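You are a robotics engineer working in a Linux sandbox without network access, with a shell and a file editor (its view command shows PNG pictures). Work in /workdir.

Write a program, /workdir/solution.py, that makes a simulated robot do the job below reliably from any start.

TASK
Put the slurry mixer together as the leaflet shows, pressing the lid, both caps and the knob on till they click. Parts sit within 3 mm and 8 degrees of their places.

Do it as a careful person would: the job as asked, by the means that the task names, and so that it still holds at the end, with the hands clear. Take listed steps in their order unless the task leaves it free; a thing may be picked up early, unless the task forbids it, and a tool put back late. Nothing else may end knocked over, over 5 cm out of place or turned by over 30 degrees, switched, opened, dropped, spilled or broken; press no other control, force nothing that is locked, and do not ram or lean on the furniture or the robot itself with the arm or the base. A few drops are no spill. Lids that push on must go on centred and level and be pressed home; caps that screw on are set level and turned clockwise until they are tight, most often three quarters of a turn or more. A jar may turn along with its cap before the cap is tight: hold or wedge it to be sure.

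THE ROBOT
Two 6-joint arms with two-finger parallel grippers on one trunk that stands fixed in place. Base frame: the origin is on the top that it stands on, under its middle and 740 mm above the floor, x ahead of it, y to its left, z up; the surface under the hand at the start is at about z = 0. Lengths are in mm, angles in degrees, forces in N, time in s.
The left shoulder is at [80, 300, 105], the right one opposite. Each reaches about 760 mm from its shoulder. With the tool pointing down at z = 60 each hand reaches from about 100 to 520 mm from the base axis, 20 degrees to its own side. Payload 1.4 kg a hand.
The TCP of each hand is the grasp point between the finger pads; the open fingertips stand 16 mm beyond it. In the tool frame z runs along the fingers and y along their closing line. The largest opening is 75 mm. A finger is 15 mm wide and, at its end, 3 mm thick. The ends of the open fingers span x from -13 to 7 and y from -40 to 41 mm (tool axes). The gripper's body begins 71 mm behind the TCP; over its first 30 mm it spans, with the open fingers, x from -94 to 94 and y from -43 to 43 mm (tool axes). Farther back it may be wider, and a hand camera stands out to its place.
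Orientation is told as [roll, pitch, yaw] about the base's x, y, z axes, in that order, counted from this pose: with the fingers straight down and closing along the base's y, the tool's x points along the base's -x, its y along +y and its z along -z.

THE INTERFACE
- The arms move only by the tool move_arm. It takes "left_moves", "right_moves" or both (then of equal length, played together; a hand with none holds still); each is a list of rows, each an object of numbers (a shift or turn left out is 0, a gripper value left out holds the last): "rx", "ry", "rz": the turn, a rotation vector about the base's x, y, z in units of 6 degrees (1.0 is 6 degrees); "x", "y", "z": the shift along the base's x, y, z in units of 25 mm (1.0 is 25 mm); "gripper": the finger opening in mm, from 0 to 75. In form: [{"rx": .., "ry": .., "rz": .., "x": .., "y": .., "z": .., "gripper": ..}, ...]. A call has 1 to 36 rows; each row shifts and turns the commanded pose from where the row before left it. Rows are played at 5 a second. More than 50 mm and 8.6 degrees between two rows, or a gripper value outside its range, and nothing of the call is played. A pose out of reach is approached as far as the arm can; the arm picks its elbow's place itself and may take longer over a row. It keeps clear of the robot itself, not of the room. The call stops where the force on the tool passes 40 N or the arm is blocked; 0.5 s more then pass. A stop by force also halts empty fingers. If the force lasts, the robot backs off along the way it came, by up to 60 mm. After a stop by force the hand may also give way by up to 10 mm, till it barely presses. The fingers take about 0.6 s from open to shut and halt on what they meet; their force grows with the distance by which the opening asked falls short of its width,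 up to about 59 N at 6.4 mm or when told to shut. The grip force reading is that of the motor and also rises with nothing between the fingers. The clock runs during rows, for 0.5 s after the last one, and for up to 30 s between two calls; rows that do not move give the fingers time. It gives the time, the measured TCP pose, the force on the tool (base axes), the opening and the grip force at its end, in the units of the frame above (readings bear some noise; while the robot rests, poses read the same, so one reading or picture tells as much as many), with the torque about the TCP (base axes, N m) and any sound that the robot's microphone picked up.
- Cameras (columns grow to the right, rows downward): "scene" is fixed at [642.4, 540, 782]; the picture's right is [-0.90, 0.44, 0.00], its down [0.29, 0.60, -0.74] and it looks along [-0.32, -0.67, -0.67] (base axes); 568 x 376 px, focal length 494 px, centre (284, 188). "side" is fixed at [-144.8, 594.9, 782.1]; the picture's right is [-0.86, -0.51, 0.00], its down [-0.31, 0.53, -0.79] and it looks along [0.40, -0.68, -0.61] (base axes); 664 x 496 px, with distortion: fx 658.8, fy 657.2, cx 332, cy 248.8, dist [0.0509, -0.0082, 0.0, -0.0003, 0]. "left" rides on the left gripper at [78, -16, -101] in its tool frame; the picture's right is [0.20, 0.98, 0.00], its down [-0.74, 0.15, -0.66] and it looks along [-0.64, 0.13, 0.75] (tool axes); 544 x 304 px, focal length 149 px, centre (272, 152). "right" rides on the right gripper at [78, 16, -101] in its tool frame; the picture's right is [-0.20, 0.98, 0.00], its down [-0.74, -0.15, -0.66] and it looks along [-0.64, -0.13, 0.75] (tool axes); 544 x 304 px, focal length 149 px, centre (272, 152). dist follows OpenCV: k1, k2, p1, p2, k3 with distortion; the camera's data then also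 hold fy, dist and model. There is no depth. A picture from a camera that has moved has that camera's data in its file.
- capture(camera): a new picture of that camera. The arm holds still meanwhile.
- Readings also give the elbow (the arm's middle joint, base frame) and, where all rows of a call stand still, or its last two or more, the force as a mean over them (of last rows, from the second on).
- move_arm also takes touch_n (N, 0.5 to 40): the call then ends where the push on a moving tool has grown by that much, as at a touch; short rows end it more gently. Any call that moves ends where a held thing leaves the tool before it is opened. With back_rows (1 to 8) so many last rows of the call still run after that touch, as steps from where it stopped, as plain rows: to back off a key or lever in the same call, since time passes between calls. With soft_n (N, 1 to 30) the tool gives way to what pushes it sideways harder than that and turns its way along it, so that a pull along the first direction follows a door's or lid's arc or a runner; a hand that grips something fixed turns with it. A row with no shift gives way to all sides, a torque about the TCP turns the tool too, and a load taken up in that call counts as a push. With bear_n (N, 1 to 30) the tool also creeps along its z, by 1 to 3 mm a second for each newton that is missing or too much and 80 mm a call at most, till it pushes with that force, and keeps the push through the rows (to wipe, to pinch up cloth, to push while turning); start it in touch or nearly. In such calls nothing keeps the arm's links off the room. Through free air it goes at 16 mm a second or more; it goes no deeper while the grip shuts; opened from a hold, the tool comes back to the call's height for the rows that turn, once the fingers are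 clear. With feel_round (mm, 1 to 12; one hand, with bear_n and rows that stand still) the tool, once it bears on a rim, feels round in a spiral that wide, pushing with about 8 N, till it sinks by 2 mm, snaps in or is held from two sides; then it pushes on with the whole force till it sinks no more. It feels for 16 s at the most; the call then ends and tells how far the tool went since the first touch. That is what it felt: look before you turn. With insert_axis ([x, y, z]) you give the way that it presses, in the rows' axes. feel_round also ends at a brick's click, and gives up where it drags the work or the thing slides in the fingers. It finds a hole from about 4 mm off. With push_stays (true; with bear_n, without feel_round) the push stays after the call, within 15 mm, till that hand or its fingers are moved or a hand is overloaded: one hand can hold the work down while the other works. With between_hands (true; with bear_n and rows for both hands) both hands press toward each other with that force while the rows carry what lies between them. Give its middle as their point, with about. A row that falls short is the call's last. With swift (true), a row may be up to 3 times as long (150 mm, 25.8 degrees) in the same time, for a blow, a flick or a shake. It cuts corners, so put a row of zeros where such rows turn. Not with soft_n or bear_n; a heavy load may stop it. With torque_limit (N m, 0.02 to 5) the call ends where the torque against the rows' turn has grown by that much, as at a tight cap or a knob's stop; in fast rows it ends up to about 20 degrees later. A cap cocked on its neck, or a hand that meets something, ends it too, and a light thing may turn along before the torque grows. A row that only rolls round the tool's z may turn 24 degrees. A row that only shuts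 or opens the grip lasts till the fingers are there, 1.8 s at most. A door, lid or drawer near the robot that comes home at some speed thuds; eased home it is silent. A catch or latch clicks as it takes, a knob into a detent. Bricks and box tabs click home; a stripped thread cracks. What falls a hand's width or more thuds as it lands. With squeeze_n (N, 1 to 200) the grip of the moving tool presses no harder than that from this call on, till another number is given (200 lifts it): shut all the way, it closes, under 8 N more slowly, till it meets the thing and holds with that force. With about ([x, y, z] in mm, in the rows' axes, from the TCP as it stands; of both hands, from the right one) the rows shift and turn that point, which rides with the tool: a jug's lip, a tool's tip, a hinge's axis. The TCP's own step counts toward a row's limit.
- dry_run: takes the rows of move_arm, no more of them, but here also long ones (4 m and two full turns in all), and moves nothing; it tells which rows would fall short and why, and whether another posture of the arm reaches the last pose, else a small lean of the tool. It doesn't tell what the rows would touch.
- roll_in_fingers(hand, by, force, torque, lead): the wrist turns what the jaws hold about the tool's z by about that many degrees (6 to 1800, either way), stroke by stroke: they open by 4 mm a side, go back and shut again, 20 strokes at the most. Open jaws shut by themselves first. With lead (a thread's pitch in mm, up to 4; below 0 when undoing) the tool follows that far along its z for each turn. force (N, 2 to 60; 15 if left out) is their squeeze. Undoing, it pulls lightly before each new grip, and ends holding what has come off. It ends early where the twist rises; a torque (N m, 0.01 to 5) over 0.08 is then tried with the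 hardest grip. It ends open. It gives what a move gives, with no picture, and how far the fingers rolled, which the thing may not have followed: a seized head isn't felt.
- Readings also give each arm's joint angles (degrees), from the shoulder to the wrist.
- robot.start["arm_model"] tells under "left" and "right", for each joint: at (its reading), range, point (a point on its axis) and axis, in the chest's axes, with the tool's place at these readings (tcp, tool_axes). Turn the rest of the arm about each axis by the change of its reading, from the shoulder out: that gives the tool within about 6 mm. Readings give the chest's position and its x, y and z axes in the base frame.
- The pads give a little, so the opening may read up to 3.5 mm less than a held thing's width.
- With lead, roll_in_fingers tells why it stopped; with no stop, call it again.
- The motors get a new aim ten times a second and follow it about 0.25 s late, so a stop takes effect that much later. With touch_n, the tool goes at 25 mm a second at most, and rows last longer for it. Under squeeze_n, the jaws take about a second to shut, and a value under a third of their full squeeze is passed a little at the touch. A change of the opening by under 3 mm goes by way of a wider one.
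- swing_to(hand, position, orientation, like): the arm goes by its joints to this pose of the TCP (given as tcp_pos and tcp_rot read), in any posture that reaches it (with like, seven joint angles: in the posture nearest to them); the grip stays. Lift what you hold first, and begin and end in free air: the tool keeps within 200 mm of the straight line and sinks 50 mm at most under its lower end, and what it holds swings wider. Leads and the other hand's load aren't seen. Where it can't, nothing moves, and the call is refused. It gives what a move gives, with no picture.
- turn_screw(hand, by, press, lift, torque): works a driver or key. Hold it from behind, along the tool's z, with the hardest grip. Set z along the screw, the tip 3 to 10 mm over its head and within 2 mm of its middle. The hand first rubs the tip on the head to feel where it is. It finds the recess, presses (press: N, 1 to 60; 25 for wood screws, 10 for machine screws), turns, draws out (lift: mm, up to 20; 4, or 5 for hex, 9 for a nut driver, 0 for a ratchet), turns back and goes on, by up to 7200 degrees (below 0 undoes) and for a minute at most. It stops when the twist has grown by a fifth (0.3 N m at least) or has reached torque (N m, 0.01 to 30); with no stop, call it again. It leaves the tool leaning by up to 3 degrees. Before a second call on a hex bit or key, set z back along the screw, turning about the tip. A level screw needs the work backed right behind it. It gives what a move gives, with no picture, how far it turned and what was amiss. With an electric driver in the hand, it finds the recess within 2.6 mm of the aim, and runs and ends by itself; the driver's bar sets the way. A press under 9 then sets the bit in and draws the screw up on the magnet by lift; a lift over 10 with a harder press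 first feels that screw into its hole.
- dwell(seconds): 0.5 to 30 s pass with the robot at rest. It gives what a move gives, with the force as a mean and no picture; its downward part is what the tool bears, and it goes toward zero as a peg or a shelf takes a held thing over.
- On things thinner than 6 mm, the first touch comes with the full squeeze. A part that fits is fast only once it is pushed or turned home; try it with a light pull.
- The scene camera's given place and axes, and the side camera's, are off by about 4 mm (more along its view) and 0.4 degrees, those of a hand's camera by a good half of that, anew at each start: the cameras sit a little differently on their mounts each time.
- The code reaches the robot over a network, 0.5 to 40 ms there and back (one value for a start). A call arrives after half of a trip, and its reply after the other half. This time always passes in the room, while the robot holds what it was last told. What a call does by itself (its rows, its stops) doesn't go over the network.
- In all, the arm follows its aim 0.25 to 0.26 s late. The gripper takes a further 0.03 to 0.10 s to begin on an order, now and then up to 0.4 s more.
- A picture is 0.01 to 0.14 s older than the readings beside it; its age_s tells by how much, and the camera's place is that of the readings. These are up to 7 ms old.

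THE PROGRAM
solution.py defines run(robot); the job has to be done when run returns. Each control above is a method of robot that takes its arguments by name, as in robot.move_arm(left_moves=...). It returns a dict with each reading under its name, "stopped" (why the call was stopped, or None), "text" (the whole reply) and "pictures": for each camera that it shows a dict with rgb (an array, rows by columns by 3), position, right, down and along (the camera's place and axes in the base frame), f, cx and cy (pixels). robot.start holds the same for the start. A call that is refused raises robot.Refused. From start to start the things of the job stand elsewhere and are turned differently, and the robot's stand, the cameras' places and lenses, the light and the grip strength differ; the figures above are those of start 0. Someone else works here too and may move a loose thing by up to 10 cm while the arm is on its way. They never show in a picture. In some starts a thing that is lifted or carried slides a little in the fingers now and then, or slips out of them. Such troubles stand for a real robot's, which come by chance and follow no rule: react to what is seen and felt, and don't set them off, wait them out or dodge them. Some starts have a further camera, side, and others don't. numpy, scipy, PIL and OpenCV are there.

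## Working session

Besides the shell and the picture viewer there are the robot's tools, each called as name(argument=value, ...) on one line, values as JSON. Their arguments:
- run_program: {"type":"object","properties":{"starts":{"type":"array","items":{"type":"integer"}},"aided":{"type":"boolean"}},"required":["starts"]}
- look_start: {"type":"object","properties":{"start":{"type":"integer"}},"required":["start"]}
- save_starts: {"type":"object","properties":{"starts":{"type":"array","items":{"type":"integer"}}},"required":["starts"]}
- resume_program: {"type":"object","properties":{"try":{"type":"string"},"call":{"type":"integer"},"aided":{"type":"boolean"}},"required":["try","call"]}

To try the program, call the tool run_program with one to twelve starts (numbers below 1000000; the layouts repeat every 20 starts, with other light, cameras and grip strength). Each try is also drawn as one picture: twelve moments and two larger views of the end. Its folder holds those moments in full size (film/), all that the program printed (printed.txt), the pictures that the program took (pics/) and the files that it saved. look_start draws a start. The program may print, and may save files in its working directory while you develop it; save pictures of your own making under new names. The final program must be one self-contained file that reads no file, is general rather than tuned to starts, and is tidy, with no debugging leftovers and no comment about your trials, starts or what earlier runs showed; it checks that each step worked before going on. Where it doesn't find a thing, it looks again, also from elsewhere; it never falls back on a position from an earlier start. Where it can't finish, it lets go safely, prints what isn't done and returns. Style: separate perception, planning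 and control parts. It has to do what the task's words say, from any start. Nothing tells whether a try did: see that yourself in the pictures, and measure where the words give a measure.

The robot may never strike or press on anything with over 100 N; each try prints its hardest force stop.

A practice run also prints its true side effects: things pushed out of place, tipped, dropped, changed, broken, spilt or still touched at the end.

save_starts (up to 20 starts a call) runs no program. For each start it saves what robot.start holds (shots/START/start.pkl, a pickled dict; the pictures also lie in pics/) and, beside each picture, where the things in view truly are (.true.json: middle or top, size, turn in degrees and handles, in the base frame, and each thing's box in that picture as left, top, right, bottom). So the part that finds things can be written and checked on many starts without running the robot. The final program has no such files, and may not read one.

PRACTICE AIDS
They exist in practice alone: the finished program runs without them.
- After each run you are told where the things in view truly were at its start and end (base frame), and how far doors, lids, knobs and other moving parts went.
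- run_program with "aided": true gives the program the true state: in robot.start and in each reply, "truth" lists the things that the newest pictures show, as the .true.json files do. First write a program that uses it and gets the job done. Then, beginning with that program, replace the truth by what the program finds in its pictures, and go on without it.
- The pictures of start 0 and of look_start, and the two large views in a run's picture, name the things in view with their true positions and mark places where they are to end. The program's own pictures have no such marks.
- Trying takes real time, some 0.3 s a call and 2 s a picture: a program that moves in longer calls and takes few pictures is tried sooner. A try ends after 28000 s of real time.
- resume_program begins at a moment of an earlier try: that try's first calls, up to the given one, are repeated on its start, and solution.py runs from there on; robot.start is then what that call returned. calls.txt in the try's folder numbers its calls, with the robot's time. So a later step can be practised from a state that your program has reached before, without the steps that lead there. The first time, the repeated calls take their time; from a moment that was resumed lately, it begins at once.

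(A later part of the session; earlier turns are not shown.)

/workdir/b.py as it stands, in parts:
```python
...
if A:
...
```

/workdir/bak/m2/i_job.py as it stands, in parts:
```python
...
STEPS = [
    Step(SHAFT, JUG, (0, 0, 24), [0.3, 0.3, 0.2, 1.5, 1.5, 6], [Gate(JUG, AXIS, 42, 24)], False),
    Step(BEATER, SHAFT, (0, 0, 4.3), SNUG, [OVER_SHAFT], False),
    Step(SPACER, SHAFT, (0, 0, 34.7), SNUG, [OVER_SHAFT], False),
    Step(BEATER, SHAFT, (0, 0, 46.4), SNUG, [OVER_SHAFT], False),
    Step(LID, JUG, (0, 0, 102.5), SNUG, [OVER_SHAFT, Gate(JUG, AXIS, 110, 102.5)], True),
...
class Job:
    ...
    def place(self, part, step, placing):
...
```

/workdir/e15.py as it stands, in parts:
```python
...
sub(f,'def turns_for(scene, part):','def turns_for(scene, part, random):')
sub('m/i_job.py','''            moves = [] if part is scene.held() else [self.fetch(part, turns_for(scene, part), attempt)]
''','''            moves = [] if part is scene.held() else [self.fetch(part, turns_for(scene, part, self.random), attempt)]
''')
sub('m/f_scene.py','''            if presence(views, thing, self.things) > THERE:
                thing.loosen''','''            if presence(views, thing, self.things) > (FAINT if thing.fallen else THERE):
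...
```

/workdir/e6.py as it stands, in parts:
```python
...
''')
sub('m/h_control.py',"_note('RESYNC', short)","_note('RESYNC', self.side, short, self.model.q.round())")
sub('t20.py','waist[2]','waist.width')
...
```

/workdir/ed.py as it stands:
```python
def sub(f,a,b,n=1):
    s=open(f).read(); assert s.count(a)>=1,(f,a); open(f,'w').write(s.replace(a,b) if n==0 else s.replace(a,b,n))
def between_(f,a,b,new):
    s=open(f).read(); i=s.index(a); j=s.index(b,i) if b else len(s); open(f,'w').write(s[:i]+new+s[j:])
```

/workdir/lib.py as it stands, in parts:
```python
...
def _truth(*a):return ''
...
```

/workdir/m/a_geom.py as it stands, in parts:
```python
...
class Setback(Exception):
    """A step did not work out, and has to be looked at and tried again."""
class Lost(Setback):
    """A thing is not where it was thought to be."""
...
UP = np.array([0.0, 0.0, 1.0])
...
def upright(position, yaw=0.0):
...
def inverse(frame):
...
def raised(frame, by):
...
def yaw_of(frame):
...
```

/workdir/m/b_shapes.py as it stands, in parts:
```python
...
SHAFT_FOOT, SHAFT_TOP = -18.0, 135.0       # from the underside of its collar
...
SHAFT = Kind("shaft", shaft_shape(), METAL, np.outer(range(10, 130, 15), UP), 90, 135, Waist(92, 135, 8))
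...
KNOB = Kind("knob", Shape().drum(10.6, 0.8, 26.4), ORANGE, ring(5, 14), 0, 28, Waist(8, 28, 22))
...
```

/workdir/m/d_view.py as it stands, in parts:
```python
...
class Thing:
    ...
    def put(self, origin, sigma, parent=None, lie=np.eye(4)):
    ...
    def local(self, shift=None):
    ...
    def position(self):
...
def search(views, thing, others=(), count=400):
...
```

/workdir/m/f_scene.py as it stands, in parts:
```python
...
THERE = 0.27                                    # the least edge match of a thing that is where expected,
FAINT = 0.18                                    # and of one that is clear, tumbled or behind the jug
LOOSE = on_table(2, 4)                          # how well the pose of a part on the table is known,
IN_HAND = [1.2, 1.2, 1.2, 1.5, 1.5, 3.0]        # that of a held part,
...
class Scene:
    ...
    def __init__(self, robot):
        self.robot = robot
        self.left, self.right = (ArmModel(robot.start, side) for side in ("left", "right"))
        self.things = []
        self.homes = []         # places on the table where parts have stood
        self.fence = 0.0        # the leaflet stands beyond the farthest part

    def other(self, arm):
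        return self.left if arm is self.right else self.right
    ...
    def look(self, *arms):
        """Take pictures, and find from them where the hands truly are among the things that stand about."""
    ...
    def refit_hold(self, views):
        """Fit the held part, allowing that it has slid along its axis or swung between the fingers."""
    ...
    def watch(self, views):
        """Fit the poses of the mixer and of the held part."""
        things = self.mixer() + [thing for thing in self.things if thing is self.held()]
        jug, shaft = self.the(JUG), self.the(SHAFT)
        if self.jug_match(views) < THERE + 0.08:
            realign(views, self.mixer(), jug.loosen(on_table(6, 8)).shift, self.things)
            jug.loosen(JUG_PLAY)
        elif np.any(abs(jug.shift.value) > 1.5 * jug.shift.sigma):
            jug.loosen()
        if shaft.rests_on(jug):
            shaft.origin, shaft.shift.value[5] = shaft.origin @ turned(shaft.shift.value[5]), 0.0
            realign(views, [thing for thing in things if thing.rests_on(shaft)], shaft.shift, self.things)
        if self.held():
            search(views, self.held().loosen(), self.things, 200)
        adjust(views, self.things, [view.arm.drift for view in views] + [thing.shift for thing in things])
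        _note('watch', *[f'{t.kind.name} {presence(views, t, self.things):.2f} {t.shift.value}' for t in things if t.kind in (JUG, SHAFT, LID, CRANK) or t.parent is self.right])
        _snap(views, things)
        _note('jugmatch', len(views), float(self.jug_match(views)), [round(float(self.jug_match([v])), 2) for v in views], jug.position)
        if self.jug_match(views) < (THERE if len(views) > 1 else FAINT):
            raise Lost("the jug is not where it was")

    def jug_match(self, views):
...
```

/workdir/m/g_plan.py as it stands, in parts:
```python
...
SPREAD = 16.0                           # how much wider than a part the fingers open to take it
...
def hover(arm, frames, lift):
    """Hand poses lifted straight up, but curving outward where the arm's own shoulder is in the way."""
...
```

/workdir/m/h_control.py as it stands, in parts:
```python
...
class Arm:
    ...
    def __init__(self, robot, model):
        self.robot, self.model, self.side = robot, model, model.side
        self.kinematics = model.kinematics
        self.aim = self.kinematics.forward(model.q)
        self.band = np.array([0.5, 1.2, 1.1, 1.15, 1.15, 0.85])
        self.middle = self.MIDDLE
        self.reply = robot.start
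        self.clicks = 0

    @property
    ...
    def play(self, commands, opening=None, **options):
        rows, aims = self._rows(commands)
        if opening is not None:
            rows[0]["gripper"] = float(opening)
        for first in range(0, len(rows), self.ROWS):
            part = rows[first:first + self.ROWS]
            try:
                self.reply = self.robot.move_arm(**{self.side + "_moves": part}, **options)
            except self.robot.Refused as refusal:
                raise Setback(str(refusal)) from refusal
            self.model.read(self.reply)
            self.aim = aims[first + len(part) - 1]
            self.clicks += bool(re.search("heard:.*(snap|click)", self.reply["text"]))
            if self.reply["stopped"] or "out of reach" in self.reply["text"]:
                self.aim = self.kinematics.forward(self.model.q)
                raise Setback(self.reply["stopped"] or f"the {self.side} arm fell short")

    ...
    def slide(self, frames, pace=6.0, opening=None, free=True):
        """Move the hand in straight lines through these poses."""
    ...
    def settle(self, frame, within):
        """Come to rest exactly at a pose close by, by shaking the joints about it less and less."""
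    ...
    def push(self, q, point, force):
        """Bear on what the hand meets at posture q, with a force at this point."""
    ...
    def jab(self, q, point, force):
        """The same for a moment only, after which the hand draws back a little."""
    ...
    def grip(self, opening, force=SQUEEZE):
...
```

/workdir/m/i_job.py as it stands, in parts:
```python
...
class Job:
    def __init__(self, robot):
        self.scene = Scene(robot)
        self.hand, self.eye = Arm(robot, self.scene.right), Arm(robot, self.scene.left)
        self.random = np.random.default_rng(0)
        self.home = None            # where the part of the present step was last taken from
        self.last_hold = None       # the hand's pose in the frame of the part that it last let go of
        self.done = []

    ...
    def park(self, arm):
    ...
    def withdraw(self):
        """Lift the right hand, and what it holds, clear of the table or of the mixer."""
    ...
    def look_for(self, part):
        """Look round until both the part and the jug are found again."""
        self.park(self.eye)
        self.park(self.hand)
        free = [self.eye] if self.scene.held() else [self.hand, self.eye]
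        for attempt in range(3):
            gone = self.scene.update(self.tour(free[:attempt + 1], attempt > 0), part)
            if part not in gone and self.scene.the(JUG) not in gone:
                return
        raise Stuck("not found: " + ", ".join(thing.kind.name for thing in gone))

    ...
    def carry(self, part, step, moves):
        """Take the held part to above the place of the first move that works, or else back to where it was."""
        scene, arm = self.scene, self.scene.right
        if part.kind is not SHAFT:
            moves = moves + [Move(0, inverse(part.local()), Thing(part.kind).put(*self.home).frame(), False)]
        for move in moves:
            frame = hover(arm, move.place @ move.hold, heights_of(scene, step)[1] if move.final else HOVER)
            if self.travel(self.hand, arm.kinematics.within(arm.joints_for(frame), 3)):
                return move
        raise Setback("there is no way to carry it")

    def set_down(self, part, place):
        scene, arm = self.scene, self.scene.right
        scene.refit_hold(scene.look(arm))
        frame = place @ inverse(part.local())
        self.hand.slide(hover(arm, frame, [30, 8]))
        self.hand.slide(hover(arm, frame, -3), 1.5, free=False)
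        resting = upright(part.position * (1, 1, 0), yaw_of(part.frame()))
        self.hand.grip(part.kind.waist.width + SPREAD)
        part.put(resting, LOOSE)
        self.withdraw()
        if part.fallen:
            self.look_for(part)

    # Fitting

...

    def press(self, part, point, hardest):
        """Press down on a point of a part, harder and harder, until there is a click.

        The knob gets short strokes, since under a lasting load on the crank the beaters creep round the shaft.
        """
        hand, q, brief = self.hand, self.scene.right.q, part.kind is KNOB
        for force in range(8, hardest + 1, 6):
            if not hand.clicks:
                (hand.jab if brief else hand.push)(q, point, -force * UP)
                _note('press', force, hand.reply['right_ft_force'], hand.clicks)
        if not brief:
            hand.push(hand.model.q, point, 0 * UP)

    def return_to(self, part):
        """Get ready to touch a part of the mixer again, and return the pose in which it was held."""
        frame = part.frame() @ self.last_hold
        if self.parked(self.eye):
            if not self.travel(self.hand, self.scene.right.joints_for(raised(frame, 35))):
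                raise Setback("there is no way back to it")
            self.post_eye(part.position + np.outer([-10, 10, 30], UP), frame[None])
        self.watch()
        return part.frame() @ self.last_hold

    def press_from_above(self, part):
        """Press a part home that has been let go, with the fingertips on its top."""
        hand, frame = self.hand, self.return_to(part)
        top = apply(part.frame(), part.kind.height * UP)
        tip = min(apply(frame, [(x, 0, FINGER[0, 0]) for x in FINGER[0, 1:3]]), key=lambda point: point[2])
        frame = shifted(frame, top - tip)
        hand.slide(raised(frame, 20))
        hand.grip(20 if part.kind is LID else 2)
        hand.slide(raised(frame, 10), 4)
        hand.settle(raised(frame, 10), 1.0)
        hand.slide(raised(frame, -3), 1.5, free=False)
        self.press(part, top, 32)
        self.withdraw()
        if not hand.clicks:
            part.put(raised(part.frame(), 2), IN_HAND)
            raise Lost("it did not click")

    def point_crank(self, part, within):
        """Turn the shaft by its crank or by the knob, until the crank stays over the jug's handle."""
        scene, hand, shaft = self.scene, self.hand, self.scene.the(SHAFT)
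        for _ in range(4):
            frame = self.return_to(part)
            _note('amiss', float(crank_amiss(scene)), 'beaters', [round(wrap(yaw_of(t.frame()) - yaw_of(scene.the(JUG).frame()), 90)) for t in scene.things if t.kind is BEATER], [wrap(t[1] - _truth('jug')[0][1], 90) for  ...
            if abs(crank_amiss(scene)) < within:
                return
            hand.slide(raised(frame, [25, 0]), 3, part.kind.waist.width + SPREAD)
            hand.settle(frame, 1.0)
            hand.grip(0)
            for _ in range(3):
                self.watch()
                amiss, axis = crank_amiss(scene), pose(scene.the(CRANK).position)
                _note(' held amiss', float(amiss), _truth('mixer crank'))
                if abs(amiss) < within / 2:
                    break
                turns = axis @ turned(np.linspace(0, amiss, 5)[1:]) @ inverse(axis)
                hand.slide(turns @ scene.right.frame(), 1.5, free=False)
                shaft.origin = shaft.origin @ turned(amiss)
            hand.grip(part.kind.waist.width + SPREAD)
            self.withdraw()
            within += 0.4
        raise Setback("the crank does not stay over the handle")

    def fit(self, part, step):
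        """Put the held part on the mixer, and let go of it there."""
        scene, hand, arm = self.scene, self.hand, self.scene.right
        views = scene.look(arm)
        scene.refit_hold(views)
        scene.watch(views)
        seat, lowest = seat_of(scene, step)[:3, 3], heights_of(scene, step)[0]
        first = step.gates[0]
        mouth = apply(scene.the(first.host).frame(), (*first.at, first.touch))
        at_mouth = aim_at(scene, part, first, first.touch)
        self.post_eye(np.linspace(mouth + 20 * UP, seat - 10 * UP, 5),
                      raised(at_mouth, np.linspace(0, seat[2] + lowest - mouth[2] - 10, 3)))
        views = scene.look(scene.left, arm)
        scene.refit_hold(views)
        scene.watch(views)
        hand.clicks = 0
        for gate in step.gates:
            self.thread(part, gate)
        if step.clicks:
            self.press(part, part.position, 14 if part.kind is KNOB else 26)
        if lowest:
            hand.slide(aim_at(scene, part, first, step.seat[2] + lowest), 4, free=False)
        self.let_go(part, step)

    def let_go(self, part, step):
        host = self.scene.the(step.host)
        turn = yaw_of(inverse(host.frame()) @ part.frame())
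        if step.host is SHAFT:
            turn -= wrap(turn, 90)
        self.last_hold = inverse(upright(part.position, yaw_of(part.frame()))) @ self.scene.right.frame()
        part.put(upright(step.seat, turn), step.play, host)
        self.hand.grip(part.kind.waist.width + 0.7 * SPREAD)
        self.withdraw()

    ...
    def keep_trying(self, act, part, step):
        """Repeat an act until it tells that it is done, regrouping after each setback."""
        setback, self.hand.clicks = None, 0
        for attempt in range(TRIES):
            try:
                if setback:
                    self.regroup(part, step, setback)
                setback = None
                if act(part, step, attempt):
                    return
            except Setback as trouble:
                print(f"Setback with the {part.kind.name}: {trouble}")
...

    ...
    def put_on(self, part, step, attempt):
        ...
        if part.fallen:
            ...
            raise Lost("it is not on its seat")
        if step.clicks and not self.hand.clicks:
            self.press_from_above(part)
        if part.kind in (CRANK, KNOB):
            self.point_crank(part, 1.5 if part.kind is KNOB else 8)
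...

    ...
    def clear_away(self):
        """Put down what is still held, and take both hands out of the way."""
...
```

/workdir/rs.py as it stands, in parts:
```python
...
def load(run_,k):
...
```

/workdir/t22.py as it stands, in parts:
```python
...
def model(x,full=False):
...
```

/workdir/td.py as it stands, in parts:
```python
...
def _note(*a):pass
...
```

```bash
cd /workdir && grep -h "heard" runs/*/notes.txt | sed 's/^[0-9]* TEXT//' | sed 's/.*heard/heard/' | sort | uniq -c; grep "pop" runs/*/notes.txt; for r in runs/029*/notes.txt; do echo -n "$(basename $(dirname $r)): "; awk '/placed shaft cap/{f=1} f&&(/ press /||/heard/||/SETB/){printf "%s;", ($2=="press"? "p"$3 : $2=="TEXT"? $4 : "SETB")} f&&/SAVE/{printf "[%s] ",$1}' $r; echo; done; timeout 300 python3 y3.py 029_start114 029_start109 029_start104 029_start1 | grep -v amiss; python3 sn.py runs/029_start113 "[56,75]" 0 2 1
```

```text
      2 heard: pop
    181 heard: snap
      1 heard: snap, pop
      1 heard: thud
runs/022_start27/notes.txt:263 TEXT heard: pop
runs/025_start13/notes.txt:346 TEXT heard: pop
runs/029_start107/notes.txt:432 TEXT heard: snap, pop
029_start1: [402] snap;p8;
029_start104: [412] snap;p8;
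029_start107: [401] p8;snap,;p14;
029_start109: [453] snap;
029_start113: 
029_start114: [394] snap;p8;
029_start114
413 capture None shaft   0.0 b1  -6.0 sp   1.0 b2   1.0 bush   1.0 crank   1.0 shaft z83.0 t0 crank z150.0 t1  knob z185.0 t2
414 move_arm 975.7 shaft   0.0 b1  -6.0 sp   1.0 b2   1.0 bush   1.0 crank   1.0 shaft z83.0 t0 crank z150.0 t1  knob z179.0 t5
415 move_arm 983.0 shaft   0.0 b1  -6.0 sp   1.0 b2   1.0 bush   1.0 crank   1.0 shaft z83.0 t0 crank z150.0 t1  knob z178.0 t5
419 move_arm 996.5 shaft   3.0 b1  -3.0 sp   4.0 b2   4.0 bush   2.0 crank   3.0 shaft z84.0 t0 crank z149.0 t6  knob z158.0 t7
       419 in [ -0.12   0.75 -17.38] [1.7, 1.2, 1.6]
422 move_arm 999.5 shaft   0.0 b1  -6.0 sp   1.0 b2   1.0 bush   0.0 crank   0.0 shaft z84.0 t1 crank z149.0 t6  knob z157.0 t6
       422 TEXT heard: snap
       422 press 8 [1.7, -0.2, -0.7] 1
423 move_arm 1001.0 shaft   0.0 b1  -6.0 sp   1.0 b2   1.0 bush   0.0 crank   0.0 shaft z83.0 t0 crank z150.0 t1  knob z160.0 t1
029_start109
472 capture None shaft   2.0 b1   1.0 sp   1.0 b2   2.0 bush  -1.0 crank   1.0 shaft z83.0 t0 crank z150.0 t1  knob z184.0 t2
473 move_arm 1142.1 shaft   2.0 b1   1.0 sp   1.0 b2   2.0 bush  -1.0 crank   1.0 shaft z83.0 t0 crank z150.0 t1  knob z178.0 t2
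474 move_arm 1149.4 shaft   2.0 b1   1.0 sp   1.0 b2   2.0 bush  -1.0 crank   1.0 shaft z83.0 t0 crank z150.0 t1  knob z179.0 t1
477 move_arm 1155.7 shaft   2.0 b1   1.0 sp   1.0 b2   2.0 bush  -1.0 crank   1.0 shaft z83.0 t0 crank z150.0 t2  knob z159.0 t2
       477 TEXT heard: snap
       477 in [  0.37   0.22 -16.51] [-1.8, 0.1, 0.9]
480 move_arm 1157.7 shaft   1.0 b1   0.0 sp   1.0 b2   2.0 bush  -1.0 crank   1.0 shaft z83.0 t0 crank z150.0 t1  knob z160.0 t1
029_start104
433 capture None shaft   6.0 b1   6.0 sp   6.0 b2   8.0 bush   6.0 crank   6.0 shaft z83.0 t1 crank z150.0 t1  knob z181.0 t3
434 move_arm 1062.3 shaft   6.0 b1   6.0 sp   6.0 b2   8.0 bush   6.0 crank   6.0 shaft z83.0 t1 crank z150.0 t1  knob z178.0 t4
439 move_arm 1084.8 shaft   6.0 b1   6.0 sp   6.0 b2   8.0 bush   6.0 crank   6.0 shaft z83.0 t1 crank z150.0 t1  knob z179.0 t4
442 move_arm 1092.8 shaft   6.0 b1   6.0 sp   6.0 b2   8.0 bush   6.0 crank   6.0 shaft z83.0 t1 crank z150.0 t1  knob z176.0 t4
445 move_arm 1098.6 shaft   7.0 b1   7.0 sp   7.0 b2   9.0 bush   7.0 crank   7.0 shaft z84.0 t1 crank z149.0 t4  knob z159.0 t5
       445 in [  0.5    1.57 -16.2 ] [0.9, 0.1, 1.2]
448 move_arm 1101.5 shaft   7.0 b1   7.0 sp   7.0 b2   9.0 bush   7.0 crank   7.0 shaft z84.0 t1 crank z150.0 t4  knob z158.0 t5
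       448 TEXT heard: snap
       448 press 8 [2.5, 1.3, -0.2] 1
449 move_arm 1103.1 shaft   7.0 b1   7.0 sp   7.0 b2   9.0 bush   7.0 crank   7.0 shaft z83.0 t0 crank z150.0 t1  knob z160.0 t1
455 move_arm 1120.3 shaft   8.0 b1   8.0 sp   8.0 b2  10.0 bush   8.0 crank   9.0 shaft z84.0 t1 crank z150.0 t4  knob z159.0 t4
458 move_arm 1128.2 shaft  -1.0 b1  -1.0 sp  -1.0 b2   1.0 bush   5.0 crank   0.0 shaft z83.0 t0 crank z149.0 t3  knob z158.0 t4
461 move_arm 1130.4 shaft   0.0 b1  -1.0 sp   0.0 b2   2.0 bush   5.0 crank   0.0 shaft z83.0 t0 crank z150.0 t1  knob z160.0 t1
029_start1
421 capture None shaft   2.0 b1   3.0 sp   2.0 b2   2.0 bush   2.0 crank   2.0 shaft z83.0 t0 crank z150.0 t1  knob z185.0 t5
422 move_arm 1005.9 shaft   2.0 b1   3.0 sp   2.0 b2   2.0 bush   2.0 crank   2.0 shaft z83.0 t0 crank z150.0 t1  knob z180.0 t4
423 move_arm 1013.2 shaft   2.0 b1   3.0 sp   2.0 b2   2.0 bush   2.0 crank   2.0 shaft z83.0 t0 crank z150.0 t1  knob z178.0 t4
426 move_arm 1019.5 shaft   7.0 b1   7.0 sp   6.0 b2   7.0 bush   3.0 crank   7.0 shaft z84.0 t0 crank z149.0 t6  knob z158.0 t5
       426 in [ -0.85   2.42 -17.21] [-0.3, -0.6, -0.7]
429 move_arm 1022.8 shaft   6.0 b1   6.0 sp   5.0 b2   5.0 bush   3.0 crank   6.0 shaft z84.0 t0 crank z149.0 t5  knob z158.0 t5
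       429 TEXT heard: snap
       429 press 8 [-2.4, -1.0, -2.1] 1
430 move_arm 1024.4 shaft   5.0 b1   6.0 sp   5.0 b2   5.0 bush   3.0 crank   6.0 shaft z83.0 t0 crank z150.0 t1  knob z160.0 t1
436 move_arm 1042.2 shaft   8.0 b1   8.0 sp   8.0 b2   8.0 bush   7.0 crank   7.0 shaft z84.0 t1 crank z150.0 t4  knob z159.0 t4
439 move_arm 1049.3 shaft   1.0 b1   2.0 sp   1.0 b2   1.0 bush   4.0 crank  -1.0 shaft z83.0 t1 crank z150.0 t4  knob z158.0 t4
442 move_arm 1051.5 shaft   2.0 b1   2.0 sp   1.0 b2   2.0 bush   4.0 crank  -1.0 shaft z83.0 t0 crank z150.0 t1  knob z160.0 t1
```

View /workdir/v/a.png

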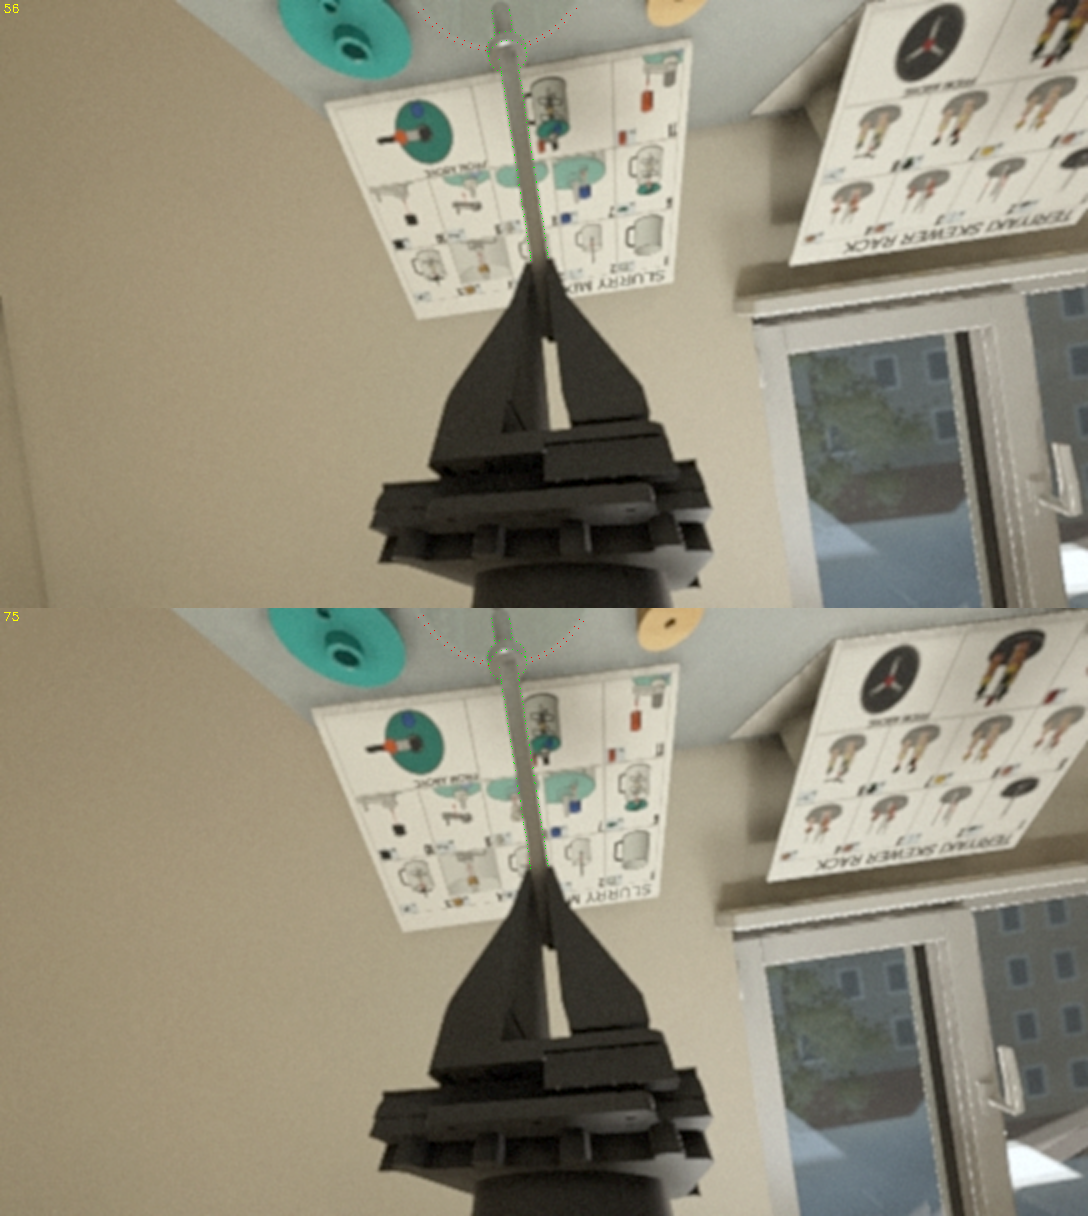

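```bash
cd /workdir && cat n.sh; sh n.sh 022_start27 250 275 | grep -v "drift\|watch\|confirm" | cut -c1-190; echo; sh n.sh 025_start13 332 356 | grep -v "drift\|watch\|confirm" | cut -c1-190; python3 - <<'E'
import pickle
L=pickle.load(open('runs/029_start107/log.pkl','rb'))
print(L[432][2]['text'])
E
grep -h " watch jug" runs/02[1-79]*/notes.txt | awk '{printf "%.2f\n", int($4*20)/20}' | sort | uniq -c
```

```text
# n.sh run from to [exclude]
awk -v a=$2 -v b=$3 '$1+0>=a && $1+0<=b' runs/$1/notes.txt | grep -v "${4:-xxxx}" | sed 's/  */ /g; s/\[ /[/g; s/ \]/]/g; s/\.0\([],)]\)/\1/g' | cut -c1-${5:-230}
251 lined [-1.24 0.39 2.81] miss [1.17 0.12 -0.29 -0.13 -0.05 0.01]
252 settle [-0.14 0.47 -1.58 -0.19 0.35 0.08]
253 settle [0.62 0.47 0.75 0.13 -0.19 0.07]
254 settle [0.45 0.47 -0.38 -0.16 -0.09 -0.06]
256 lined [-0.51 -0.54 2.34] miss [0.46 0.61 -0.38 -0.18 0.05 -0.05]
257 in [-0.38 0.22 -5.96] [-0.2, -0.6, 1.6]
259 seen [0.77 -0.42 -5.79] [([355, -88, 124], 94, 3, [116, 132])]
260 press 8 [0.9, 0.5, 6.2] 0
261 press 14 [-1, -1, 9.2] 0
262 TEXT heard: snap
262 press 20 [0.9, -0.5, 16.9] 1
263 TEXT heard: pop
264 TEXT heard: snap
265 placed spout cap [([354, -89, 123], 94, 0, [115, 130])] [([348, -127, 55], -160, 0, [0, 110])]
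267 SAVE 6 cpu 112
267 grasp bush -3.76 False tilt -5 [-27. -28. 148. 63. 87. 20.] [10. 12. 114. 56. 92. -37.]
272 down [-0.15 0.32 -1.15 0.26 0.06 0.12]
274 down [-0.67 1.19 -0.15 0.33 -0.35 0.]
275 grip 23.80

334 hold 0.49 0.48 [0.19 -0.59 0.34 0.08 -0.01 -0.04] [-0.1 -0.6 0.59 -0.28 -0.9 0.14] 19.80
337 lined [-1.5 0.38 9.14] miss [0.06 0.87 1.05 -0.05 -0.42 0.25]
340 lined [0.19 0.71 3.69] miss [0.03 0.05 0.9 0.15 -0.19 -0.05]
341 in [-0.36 0.68 -5.72] [-0.7, -0.3, 5.3]
343 seen [-0.39 0.91 -5.55] [([304, -118, 124], 18, 2, [116, 132])]
344 press 8 [1.6, 0.2, 7.8] 0
345 TEXT heard: snap
345 press 14 [-0.1, 0.5, 11.8] 1
346 TEXT heard: pop
347 TEXT heard: snap
348 placed spout cap [([303, -119, 123], 18, 0, [115, 130])] [([337, -138, 55], -89, 0, [0, 110])]
350 SAVE 6 cpu 124
350 grasp bush 36.23 True tilt 25 [69. 9. 117. 29. 89. 2.] [29. 3. 98. 61. 72. -40.]
354 down [-0.19 0.82 0.24 -0.06 -0.18 0.23]
356 down [-0.46 0.81 -0.07 0.04 0.03 -0.23]
time: 1032.6
left_tcp_pos: [401.0, -6.4, 132.6]
left_tcp_rot: [1.1, -15.1, -40.1]
left_ft_force: [1.9, -3.1, 1.5]
left_wrist_torque: [0.01, 0.06, 0.0]
left_gripper_width: 0.0
left_finger_force: 41.2
left_joint angles: [42.4, 42.5, 0.0, 43.6, 78.9, 91.7, 2.2]
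left_elbow: [205.9, 166.0, 299.9]
right_tcp_pos: [315.6, -138.4, 174.7]
right_tcp_rot: [5.9, -29.0, 26.1]
right_ft_force: [0.7, 0.6, -2.0]
right_wrist_torque: [-0.05, 0.03, -0.01]
right_gripper_width: 20.9
right_finger_force: 35.3
right_joint angles: [29.6, -10.0, 0.0, 104.5, 56.2, 85.8, 3.1]
right_elbow: [38.0, -313.2, 365.0]
right joints allow a turn about the tool's z of: [120.0, -130.0]
chest position: [-0.1, 0.1, 105.0]
chest axes: [[1.0, 0.0, 0.0], [0.0, 1.0, 0.0], [0.0, 0.0, 1.0]]
heard: snap, pop
     10 0.10
      8 0.15
      1 0.20
      6 0.25
     13 0.30
    115 0.35
    278 0.40
    353 0.45
    326 0.50
    198 0.55
     25 0.60
      7 0.65
      1 0.70
      1 0.75
```

```bash
cd /workdir && python3 - <<'E'
from ed import *
H,J,S='m/h_control.py','m/i_job.py','m/f_scene.py'
sub(H,'''        self.clicks = 0
''','''        self.clicks = self.pops = 0     # heard as parts snap home, and as they spring loose
''')
sub(H,'''            self.clicks += bool(re.search("heard:.*(snap|click)", self.reply["text"]))
''','''            heard = " ".join(re.findall("heard:.*", self.reply["text"]))
            self.clicks += heard.count("snap") + heard.count("click")
            self.pops += heard.count("pop")
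''')
sub(J,'''        self.last_hold = None       # the hand's pose in the frame of the part that it last let go of
''','''        self.holds = {}             # for each part on the mixer, the hand's pose in its frame when it was let go
''')
between_(J,'    def press(self','    def return_to','''    def press(self, part, point, strokes, clicks):
        """Press down on a point of a part, harder and harder, until so many clicks have been heard.

        The knob gets light, short strokes. A hard one levers the shaft cap off, and under
        a lasting load on the crank the beaters creep round the shaft.
        """
        hand, q = self.hand, self.scene.right.q
        bear, rise = (hand.jab, 1.5) if part.kind is KNOB else (hand.push, 6)
        for force in 8 + rise * np.arange(strokes):
            if hand.clicks < clicks:
                bear(q, point, -force * UP)
                _note('press', force, hand.reply['right_ft_force'], hand.clicks)
        if part.kind is not KNOB:
            hand.push(hand.model.q, point, 0 * UP)

''')
sub(J,'self.last_hold = inverse','self.holds[part] = inverse')
sub(J,'self.last_hold','self.holds[part]',0)
sub(J,'''        """Press a part home that has been let go, with the fingertips on its top."""
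        hand, frame = self.hand, self.return_to(part)
''','''        """Press on a part that has been let go, with the fingertips on its top, and tell whether it clicked."""
        hand, frame, before = self.hand, self.return_to(part), self.hand.clicks
''')
between_(J,'        self.press(part, top, 32)','    def point_crank','''        self.press(part, top, 5, before + 1)
        self.withdraw()
        return hand.clicks > before

    def refasten(self, step):
        """If something was heard to spring loose and not to click again, press the last parts home once more."""
        hand = self.hand
        for part, its_step in list(zip(self.holds, STEPS))[-2:]:
            if its_step.clicks and hand.clicks - hand.pops < step.clicks:
                self.park(self.eye)
                self.press_from_above(part)
                self.park(self.eye)
        hand.clicks, hand.pops = int(step.clicks), 0

''')
sub(J,'self.press(part, part.position, 14 if part.kind is KNOB else 26)','self.press(part, part.position, 4, 1)')
sub(J,'''        if step.clicks and not self.hand.clicks:
            self.press_from_above(part)
''','''        if step.clicks and not (self.hand.clicks or self.press_from_above(part)):
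            part.put(raised(part.frame(), 2), IN_HAND)
            raise Lost("it did not click")
        self.refasten(step)
''')
sub(J,'''        self.park(self.eye)
        return True

    def assemble''','''        self.park(self.eye)
        return not self.hand.pops

    def assemble''')
sub(J,'''        if part.kind is not SHAFT:
            moves = moves + [Move''','''        moves = moves + [Move''')
between_(J,'    def set_down','        self.hand.grip(part.kind.waist.width + SPREAD)\n        part.put(resting','''    def set_down(self, part, place):
        """Put the held part on the table, or the shaft back in its stand."""
        scene, arm = self.scene, self.scene.right
        scene.refit_hold(scene.look(arm))
        frame = place @ inverse(part.local())
        frames = hover(arm, frame, [30, 5 - SHAFT_FOOT if part.kind is SHAFT else 8])
        self.hand.slide(frames)
        if part.kind is SHAFT:
            self.hand.settle(frames[-1], 0.7)
        self.hand.slide(hover(arm, frame, -3), 1.5, free=False)
        if part.kind is SHAFT and part.position[2] > place[2, 3] + 8:
            raise Setback("it does not go into its stand")
        resting = upright(part.position * (1, 1, 0), yaw_of(part.frame())), LOOSE
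''')
sub(J,'part.put(resting, LOOSE)','part.put(*(self.home if part.kind is SHAFT else resting))')
sub(S,'''        self.fence = 0.0        # the leaflet stands beyond the farthest part
''','''        self.fence = 0.0        # the leaflet stands beyond the farthest part
        self.alarms = 0         # how often in the present step the jug seemed to be gone
''')
sub(S,'''        if self.jug_match(views) < (THERE if len(views) > 1 else FAINT):
''','''        if self.jug_match(views) < (THERE if len(views) > 1 else FAINT) - 0.07 * self.alarms:
            self.alarms += 1
''')
sub(S,'''        """Fit the poses of the mixer and of the held part."""''','''        """Fit the poses of the mixer and of the held part.

        The clear jug hardly shows from some sides. Each time it had to be found anew, less of it need be seen.
        """''')
sub(J,'setback, self.hand.clicks = None, 0','setback, self.hand.clicks, self.scene.alarms = None, 0, 0')
E
sed -n '/def carry/,/# Fitting/p' m/i_job.py; cat x_inj.py
```

```text
    def carry(self, part, step, moves):
        """Take the held part to above the place of the first move that works, or else back to where it was."""
        scene, arm = self.scene, self.scene.right
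        moves = moves + [Move(0, inverse(part.local()), Thing(part.kind).put(*self.home).frame(), False)]
        for move in moves:
            frame = hover(arm, move.place @ move.hold, heights_of(scene, step)[1] if move.final else HOVER)
            if self.travel(self.hand, arm.kinematics.within(arm.joints_for(frame), 3)):
                return move
        raise Setback("there is no way to carry it")

    def set_down(self, part, place):
        """Put the held part on the table, or the shaft back in its stand."""
        scene, arm = self.scene, self.scene.right
        scene.refit_hold(scene.look(arm))
        frame = place @ inverse(part.local())
        frames = hover(arm, frame, [30, 5 - SHAFT_FOOT if part.kind is SHAFT else 8])
        self.hand.slide(frames)
        if part.kind is SHAFT:
            self.hand.settle(frames[-1], 0.7)
        self.hand.slide(hover(arm, frame, -3), 1.5, free=False)
        if part.kind is SHAFT and part.position[2] > place[2, 3] + 8:
            raise Setback("it does not go into its stand")
        resting = upright(part.position * (1, 1, 0), yaw_of(part.frame())), LOOSE
        self.hand.grip(part.kind.waist.width + SPREAD)
        part.put(*(self.home if part.kind is SHAFT else resting))
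        self.withdraw()
        if part.fallen:
            self.look_for(part)

    # Fitting
_fetch=Job.fetch;_dropped=set()
def _f(self,part,moves,attempt):
    m=_fetch(self,part,moves,attempt)
    if part.kind in TUMBLES and part not in _dropped:
        _dropped.add(part);arm=self.scene.right
        try:
            self.hand.slide(raised(arm.frame(),-12))
            if part.kind is not BUSH:
                tilt=-np.degrees(np.arcsin(arm.frame()[2,0]))
                for d in ((-50,50) if tilt<10 else (50,-50)):
                    g=arm.frame()@twist((0,0,0,0,-d,0))
                    if ease(Space(self.scene,arm),g,(0,))>0:
                        self.travel(self.hand,arm.joints_for(g));break
        except Setback: pass
        self.hand.grip(part.kind.waist.width+8)
        raise Setback('TEST DROP')
    return m
Job.fetch=_f
```

```bash
cd /workdir && cat > x_inj2.py <<'E'
_fit=Job.fit;_once=set()
def _f(self,part,step):
    if part.kind is SHAFT and part not in _once:
        _once.add(part)
        self.clear_away()
        _note('PUT BACK', _truth('square shaft'))
        raise Setback('TEST PUT BACK')
    return _fit(self,part,step)
Job.fit=_f
_press=Job.press
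def _p(self,part,point,strokes,clicks):
    if part.kind is KNOB and part not in _once:
        _once.add(part);q=self.scene.right.q
        for f in (14,17,20):
            if not self.hand.pops: self.hand.jab(q,point,-f*UP);_note('press TEST',f)
    return _press(self,part,point,strokes,clicks)
Job.press=_p
E
python3 b.py x_inj2.py
```

```text
(no output)
```

run_program(starts=[113,107,104,111], aided=true)

```text
start 113: the program ran to its end; ended at 1230 s after 497 calls; force stops 0; side effects: none; picture: runs/030_start113/film.png
truly, at the start (base frame, mm): mixer jug middle [337.0, -138.0, 55.0], turned -90.0 degrees; square shaft middle [466.0, 32.0, 81.0], turned -93.0 degrees; wire beater middle [262.0, 11.0, 15.0], turned -99.0 degrees; beater spacer middle [220.0, -194.0, 6.0], turned 60.0 degrees; wire beater middle [373.0, 6.0, 15.0], turned -77.0 degrees; shaft bush middle [188.0, 41.0, 12.0], turned 171.0 degrees; mixer crank middle [303.0, -261.0, 12.0], turned 114.0 degrees; mixer lid middle [458.0, -259.0, 13.0], turned -98.0 degrees; shaft cap middle [432.0, -123.0, 8.0], turned -46.0 degrees; crank knob middle [204.0, -104.0, 14.0], turned 52.0 degrees; spout cap middle [157.0, -64.0, 8.0], turned 36.0 degrees; broccoli crown middle [386.0, 279.0, 29.0], turned -146.0 degrees; broccoli crown middle [386.0, 207.0, 29.0], turned -99.0 degrees; pineapple chunk middle [312.0, 279.0, 18.0], turned -177.0 degrees; pineapple chunk middle [313.0, 206.0, 18.0], turned -130.0 degrees; vegetable board middle [314.0, 207.0, 5.0], turned -90.0 degrees
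truly, at the end (base frame, mm): mixer jug middle [337.0, -138.0, 55.0], turned -89.0 degrees; square shaft middle [337.0, -118.0, 83.0], turned -179.0 degrees; wire beater middle [337.0, -118.0, 43.0], turned -91.0 degrees; beater spacer middle [337.0, -118.0, 65.0], turned 89.0 degrees; wire beater middle [337.0, -118.0, 85.0], turned -89.0 degrees; shaft bush middle [337.0, -119.0, 126.0], turned 90.0 degrees; mixer crank middle [336.0, -138.0, 150.0], turned -89.0 degrees; mixer lid middle [337.0, -118.0, 115.0], turned -89.0 degrees; shaft cap middle [337.0, -118.0, 158.0], turned -120.0 degrees; crank knob middle [337.0, -161.0, 160.0], turned 25.0 degrees; spout cap middle [303.0, -119.0, 123.0], turned 8.0 degrees; broccoli crown middle [386.0, 279.0, 29.0], turned -146.0 degrees; mushroom cap middle [242.0, 279.0, 21.0], turned 121.0 degrees; pineapple chunk middle [313.0, 206.0, 18.0], turned -130.0 degrees; broccoli crown middle [386.0, 207.0, 29.0], turned -99.0 degrees; mushroom cap middle [242.0, 207.0, 21.0], turned 168.0 degrees
Setback with the shaft: it does not go into its stand
Setback with the shaft: the right arm fell short
The mixer is put together.

start 107: the program ran to its end; ended at 1569 s after 579 calls; force stops 0; side effects: none; picture: runs/030_start107/film.png
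truly, at the start (base frame, mm): mixer jug middle [348.0, -127.0, 55.0], turned -160.0 degrees; square shaft middle [461.0, -2.0, 81.0], turned -67.0 degrees; wire beater middle [187.0, 29.0, 15.0], turned 172.0 degrees; beater spacer middle [205.0, -310.0, 6.0], turned 176.0 degrees; wire beater middle [324.0, 19.0, 15.0], turned 61.0 degrees; shaft bush middle [154.0, -318.0, 12.0], turned 97.0 degrees; mixer crank middle [146.0, -69.0, 12.0], turned 56.0 degrees; mixer lid middle [326.0, -287.0, 13.0], turned -132.0 degrees; shaft cap middle [214.0, -94.0, 8.0], turned -87.0 degrees; crank knob middle [181.0, -144.0, 14.0], turned -143.0 degrees; spout cap middle [80.0, -181.0, 8.0], turned 8.0 degrees; broccoli crown middle [386.0, 279.0, 29.0], turned -146.0 degrees; broccoli crown middle [386.0, 207.0, 29.0], turned -99.0 degrees; pineapple chunk middle [312.0, 279.0, 18.0], turned -177.0 degrees; pineapple chunk middle [313.0, 206.0, 18.0], turned -130.0 degrees; vegetable board middle [314.0, 207.0, 5.0], turned -90.0 degrees
truly, at the end (base frame, mm): mixer jug middle [348.0, -127.0, 55.0], turned -160.0 degrees; square shaft middle [367.0, -121.0, 83.0], turned -76.0 degrees; wire beater middle [366.0, -121.0, 44.0], turned 107.0 degrees; beater spacer middle [367.0, -121.0, 65.0], turned -74.0 degrees; wire beater middle [367.0, -120.0, 85.0], turned 20.0 degrees; shaft bush middle [367.0, -121.0, 126.0], turned -165.0 degrees; mixer crank middle [349.0, -128.0, 150.0], turned -160.0 degrees; mixer lid middle [366.0, -120.0, 115.0], turned -160.0 degrees; shaft cap middle [367.0, -121.0, 158.0], turned -110.0 degrees; crank knob middle [328.0, -135.0, 160.0], turned -134.0 degrees; spout cap middle [355.0, -88.0, 123.0], turned 94.0 degrees; pineapple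 chunk middle [313.0, 206.0, 18.0], turned -130.0 degrees; broccoli crown middle [386.0, 207.0, 29.0], turned -99.0 degrees; mushroom cap middle [242.0, 207.0, 21.0], turned 168.0 degrees; vegetable board middle [314.0, 207.0, 5.0], turned -90.0 degrees; skewer rack middle [361.0, 445.0, 94.0], turned -90.0 degrees
Setback with the shaft: the right arm finds no free way back
Setback with the shaft: there is no way to grasp it
Setback with the shaft: there is no way to grasp it
Setback with the shaft: the right arm finds no free way back
Setback with the shaft: there is no way to grasp it
Setback with the shaft: there is no way to grasp it
Setback with the lid: it is not where it was
The mixer is put together.

start 104: the program ran to its end; ended at 1165 s after 486 calls; force stops 0; side effects: none; picture: runs/030_start104/film.png
truly, at the start (base frame, mm): mixer jug middle [445.0, -138.0, 55.0], turned -100.0 degrees; square shaft middle [416.0, 8.0, 81.0], turned -79.0 degrees; wire beater middle [126.0, -144.0, 15.0], turned 165.0 degrees; beater spacer middle [256.0, -145.0, 6.0], turned 0.0 degrees; wire beater middle [326.0, 39.0, 15.0], turned -6.0 degrees; shaft bush middle [270.0, -45.0, 12.0], turned -85.0 degrees; mixer crank middle [233.0, -262.0, 12.0], turned 109.0 degrees; mixer lid middle [346.0, -287.0, 13.0], turned -99.0 degrees; shaft cap middle [135.0, -240.0, 8.0], turned 41.0 degrees; crank knob middle [330.0, -123.0, 14.0], turned 34.0 degrees; spout cap middle [491.0, -326.0, 8.0], turned 77.0 degrees; broccoli crown middle [386.0, 279.0, 29.0], turned -146.0 degrees; broccoli crown middle [386.0, 207.0, 29.0], turned -99.0 degrees; pineapple chunk middle [312.0, 279.0, 18.0], turned -177.0 degrees; pineapple chunk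 middle [313.0, 206.0, 18.0], turned -130.0 degrees; vegetable board middle [314.0, 207.0, 5.0], turned -90.0 degrees
truly, at the end (base frame, mm): mixer jug middle [445.0, -138.0, 55.0], turned -100.0 degrees; square shaft middle [449.0, -119.0, 83.0], turned -91.0 degrees; wire beater middle [449.0, -119.0, 85.0], turned 85.0 degrees; beater spacer middle [449.0, -119.0, 65.0], turned -3.0 degrees; wire beater middle [449.0, -118.0, 44.0], turned -4.0 degrees; shaft bush middle [449.0, -119.0, 126.0], turned -91.0 degrees; mixer crank middle [448.0, -140.0, 149.0], turned -91.0 degrees; mixer lid middle [449.0, -118.0, 115.0], turned -100.0 degrees; shaft cap middle [449.0, -120.0, 160.0], turned -20.0 degrees; crank knob middle [448.0, -163.0, 156.0], turned 27.0 degrees; spout cap middle [416.0, -112.0, 123.0], turned 103.0 degrees; pineapple chunk middle [312.0, 279.0, 18.0], turned -177.0 degrees; broccoli crown middle [386.0, 279.0, 29.0], turned -146.0 degrees; mushroom cap middle [242.0, 279.0, 21.0], turned 121.0 degrees; pineapple chunk middle [313.0, 206.0, 18.0], turned -130.0 degrees; broccoli crown middle [386.0, 207.0, 29.0], turned -99.0 degrees
Setback with the shaft: TEST PUT BACK
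Setback with the beater: the jug is not where it was
Setback with the knob: there is no way back to it
Setback with the knob: there is no way back to it
Setback with the knob: there is no way back to it
Setback with the knob: there is no way back to it
Setback with the knob: there is no way back to it
Setback with the knob: there is no way back to it
Setback with the knob: there is no way back to it
Setback with the knob: there is no way back to it
Setback with the knob: there is no way back to it
Setback with the knob: there is no way back to it
Setback with the knob: there is no way back to it
Setback with the knob: 76.9 is not a number from 0 to 75
Setback with the knob: 76.9 is not a number from 0 to 75
Setback with the knob: 76.9 is not a number from 0 to 75
Stopped: the knob could not be put in its place. Not put on: knob

start 111: the program ran to its end; ended at 1122 s after 463 calls; force stops 0; side effects: none; picture: runs/030_start111/film.png
truly, at the start (base frame, mm): mixer jug middle [350.0, -106.0, 55.0], turned 9.0 degrees; square shaft middle [473.0, -27.0, 81.0], turned -102.0 degrees; wire beater middle [220.0, 37.0, 15.0], turned -92.0 degrees; beater spacer middle [458.0, -286.0, 6.0], turned -106.0 degrees; wire beater middle [373.0, 42.0, 15.0], turned -94.0 degrees; shaft bush middle [206.0, -309.0, 12.0], turned 108.0 degrees; mixer crank middle [210.0, -219.0, 12.0], turned -65.0 degrees; mixer lid middle [133.0, -86.0, 13.0], turned 67.0 degrees; shaft cap middle [112.0, -196.0, 8.0], turned 56.0 degrees; crank knob middle [296.0, -229.0, 14.0], turned 49.0 degrees; spout cap middle [158.0, -229.0, 8.0], turned 76.0 degrees; broccoli crown middle [386.0, 279.0, 29.0], turned -146.0 degrees; broccoli crown middle [386.0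, 207.0, 29.0], turned -99.0 degrees; pineapple chunk middle [312.0, 279.0, 18.0], turned -177.0 degrees; pineapple chunk middle [313.0, 206.0, 18.0], turned -130.0 degrees; vegetable board middle [314.0, 207.0, 5.0], turned -90.0 degrees
truly, at the end (base frame, mm): mixer jug middle [350.0, -106.0, 55.0], turned 9.0 degrees; square shaft middle [330.0, -109.0, 83.0], turned -170.0 degrees; wire beater middle [330.0, -110.0, 85.0], turned -171.0 degrees; beater spacer middle [330.0, -109.0, 65.0], turned -82.0 degrees; wire beater middle [330.0, -109.0, 43.0], turned -83.0 degrees; shaft bush middle [330.0, -109.0, 126.0], turned -167.0 degrees; mixer crank middle [350.0, -107.0, 150.0], turned 10.0 degrees; mixer lid middle [331.0, -109.0, 115.0], turned 7.0 degrees; shaft cap middle [330.0, -110.0, 158.0], turned -60.0 degrees; crank knob middle [372.0, -103.0, 160.0], turned 60.0 degrees; spout cap middle [334.0, -143.0, 123.0], turned -12.0 degrees; pineapple chunk middle [312.0, 279.0, 18.0], turned -177.0 degrees; broccoli crown middle [386.0, 279.0, 29.0], turned -146.0 degrees; mushroom cap middle [242.0, 279.0, 21.0], turned 121.0 degrees; pineapple chunk middle [313.0, 206.0, 18.0], turned -130.0 degrees; broccoli crown middle [386.0, 207.0, 29.0], turned -99.0 degrees
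Setback with the shaft: TEST PUT BACK
The mixer is put together.
```

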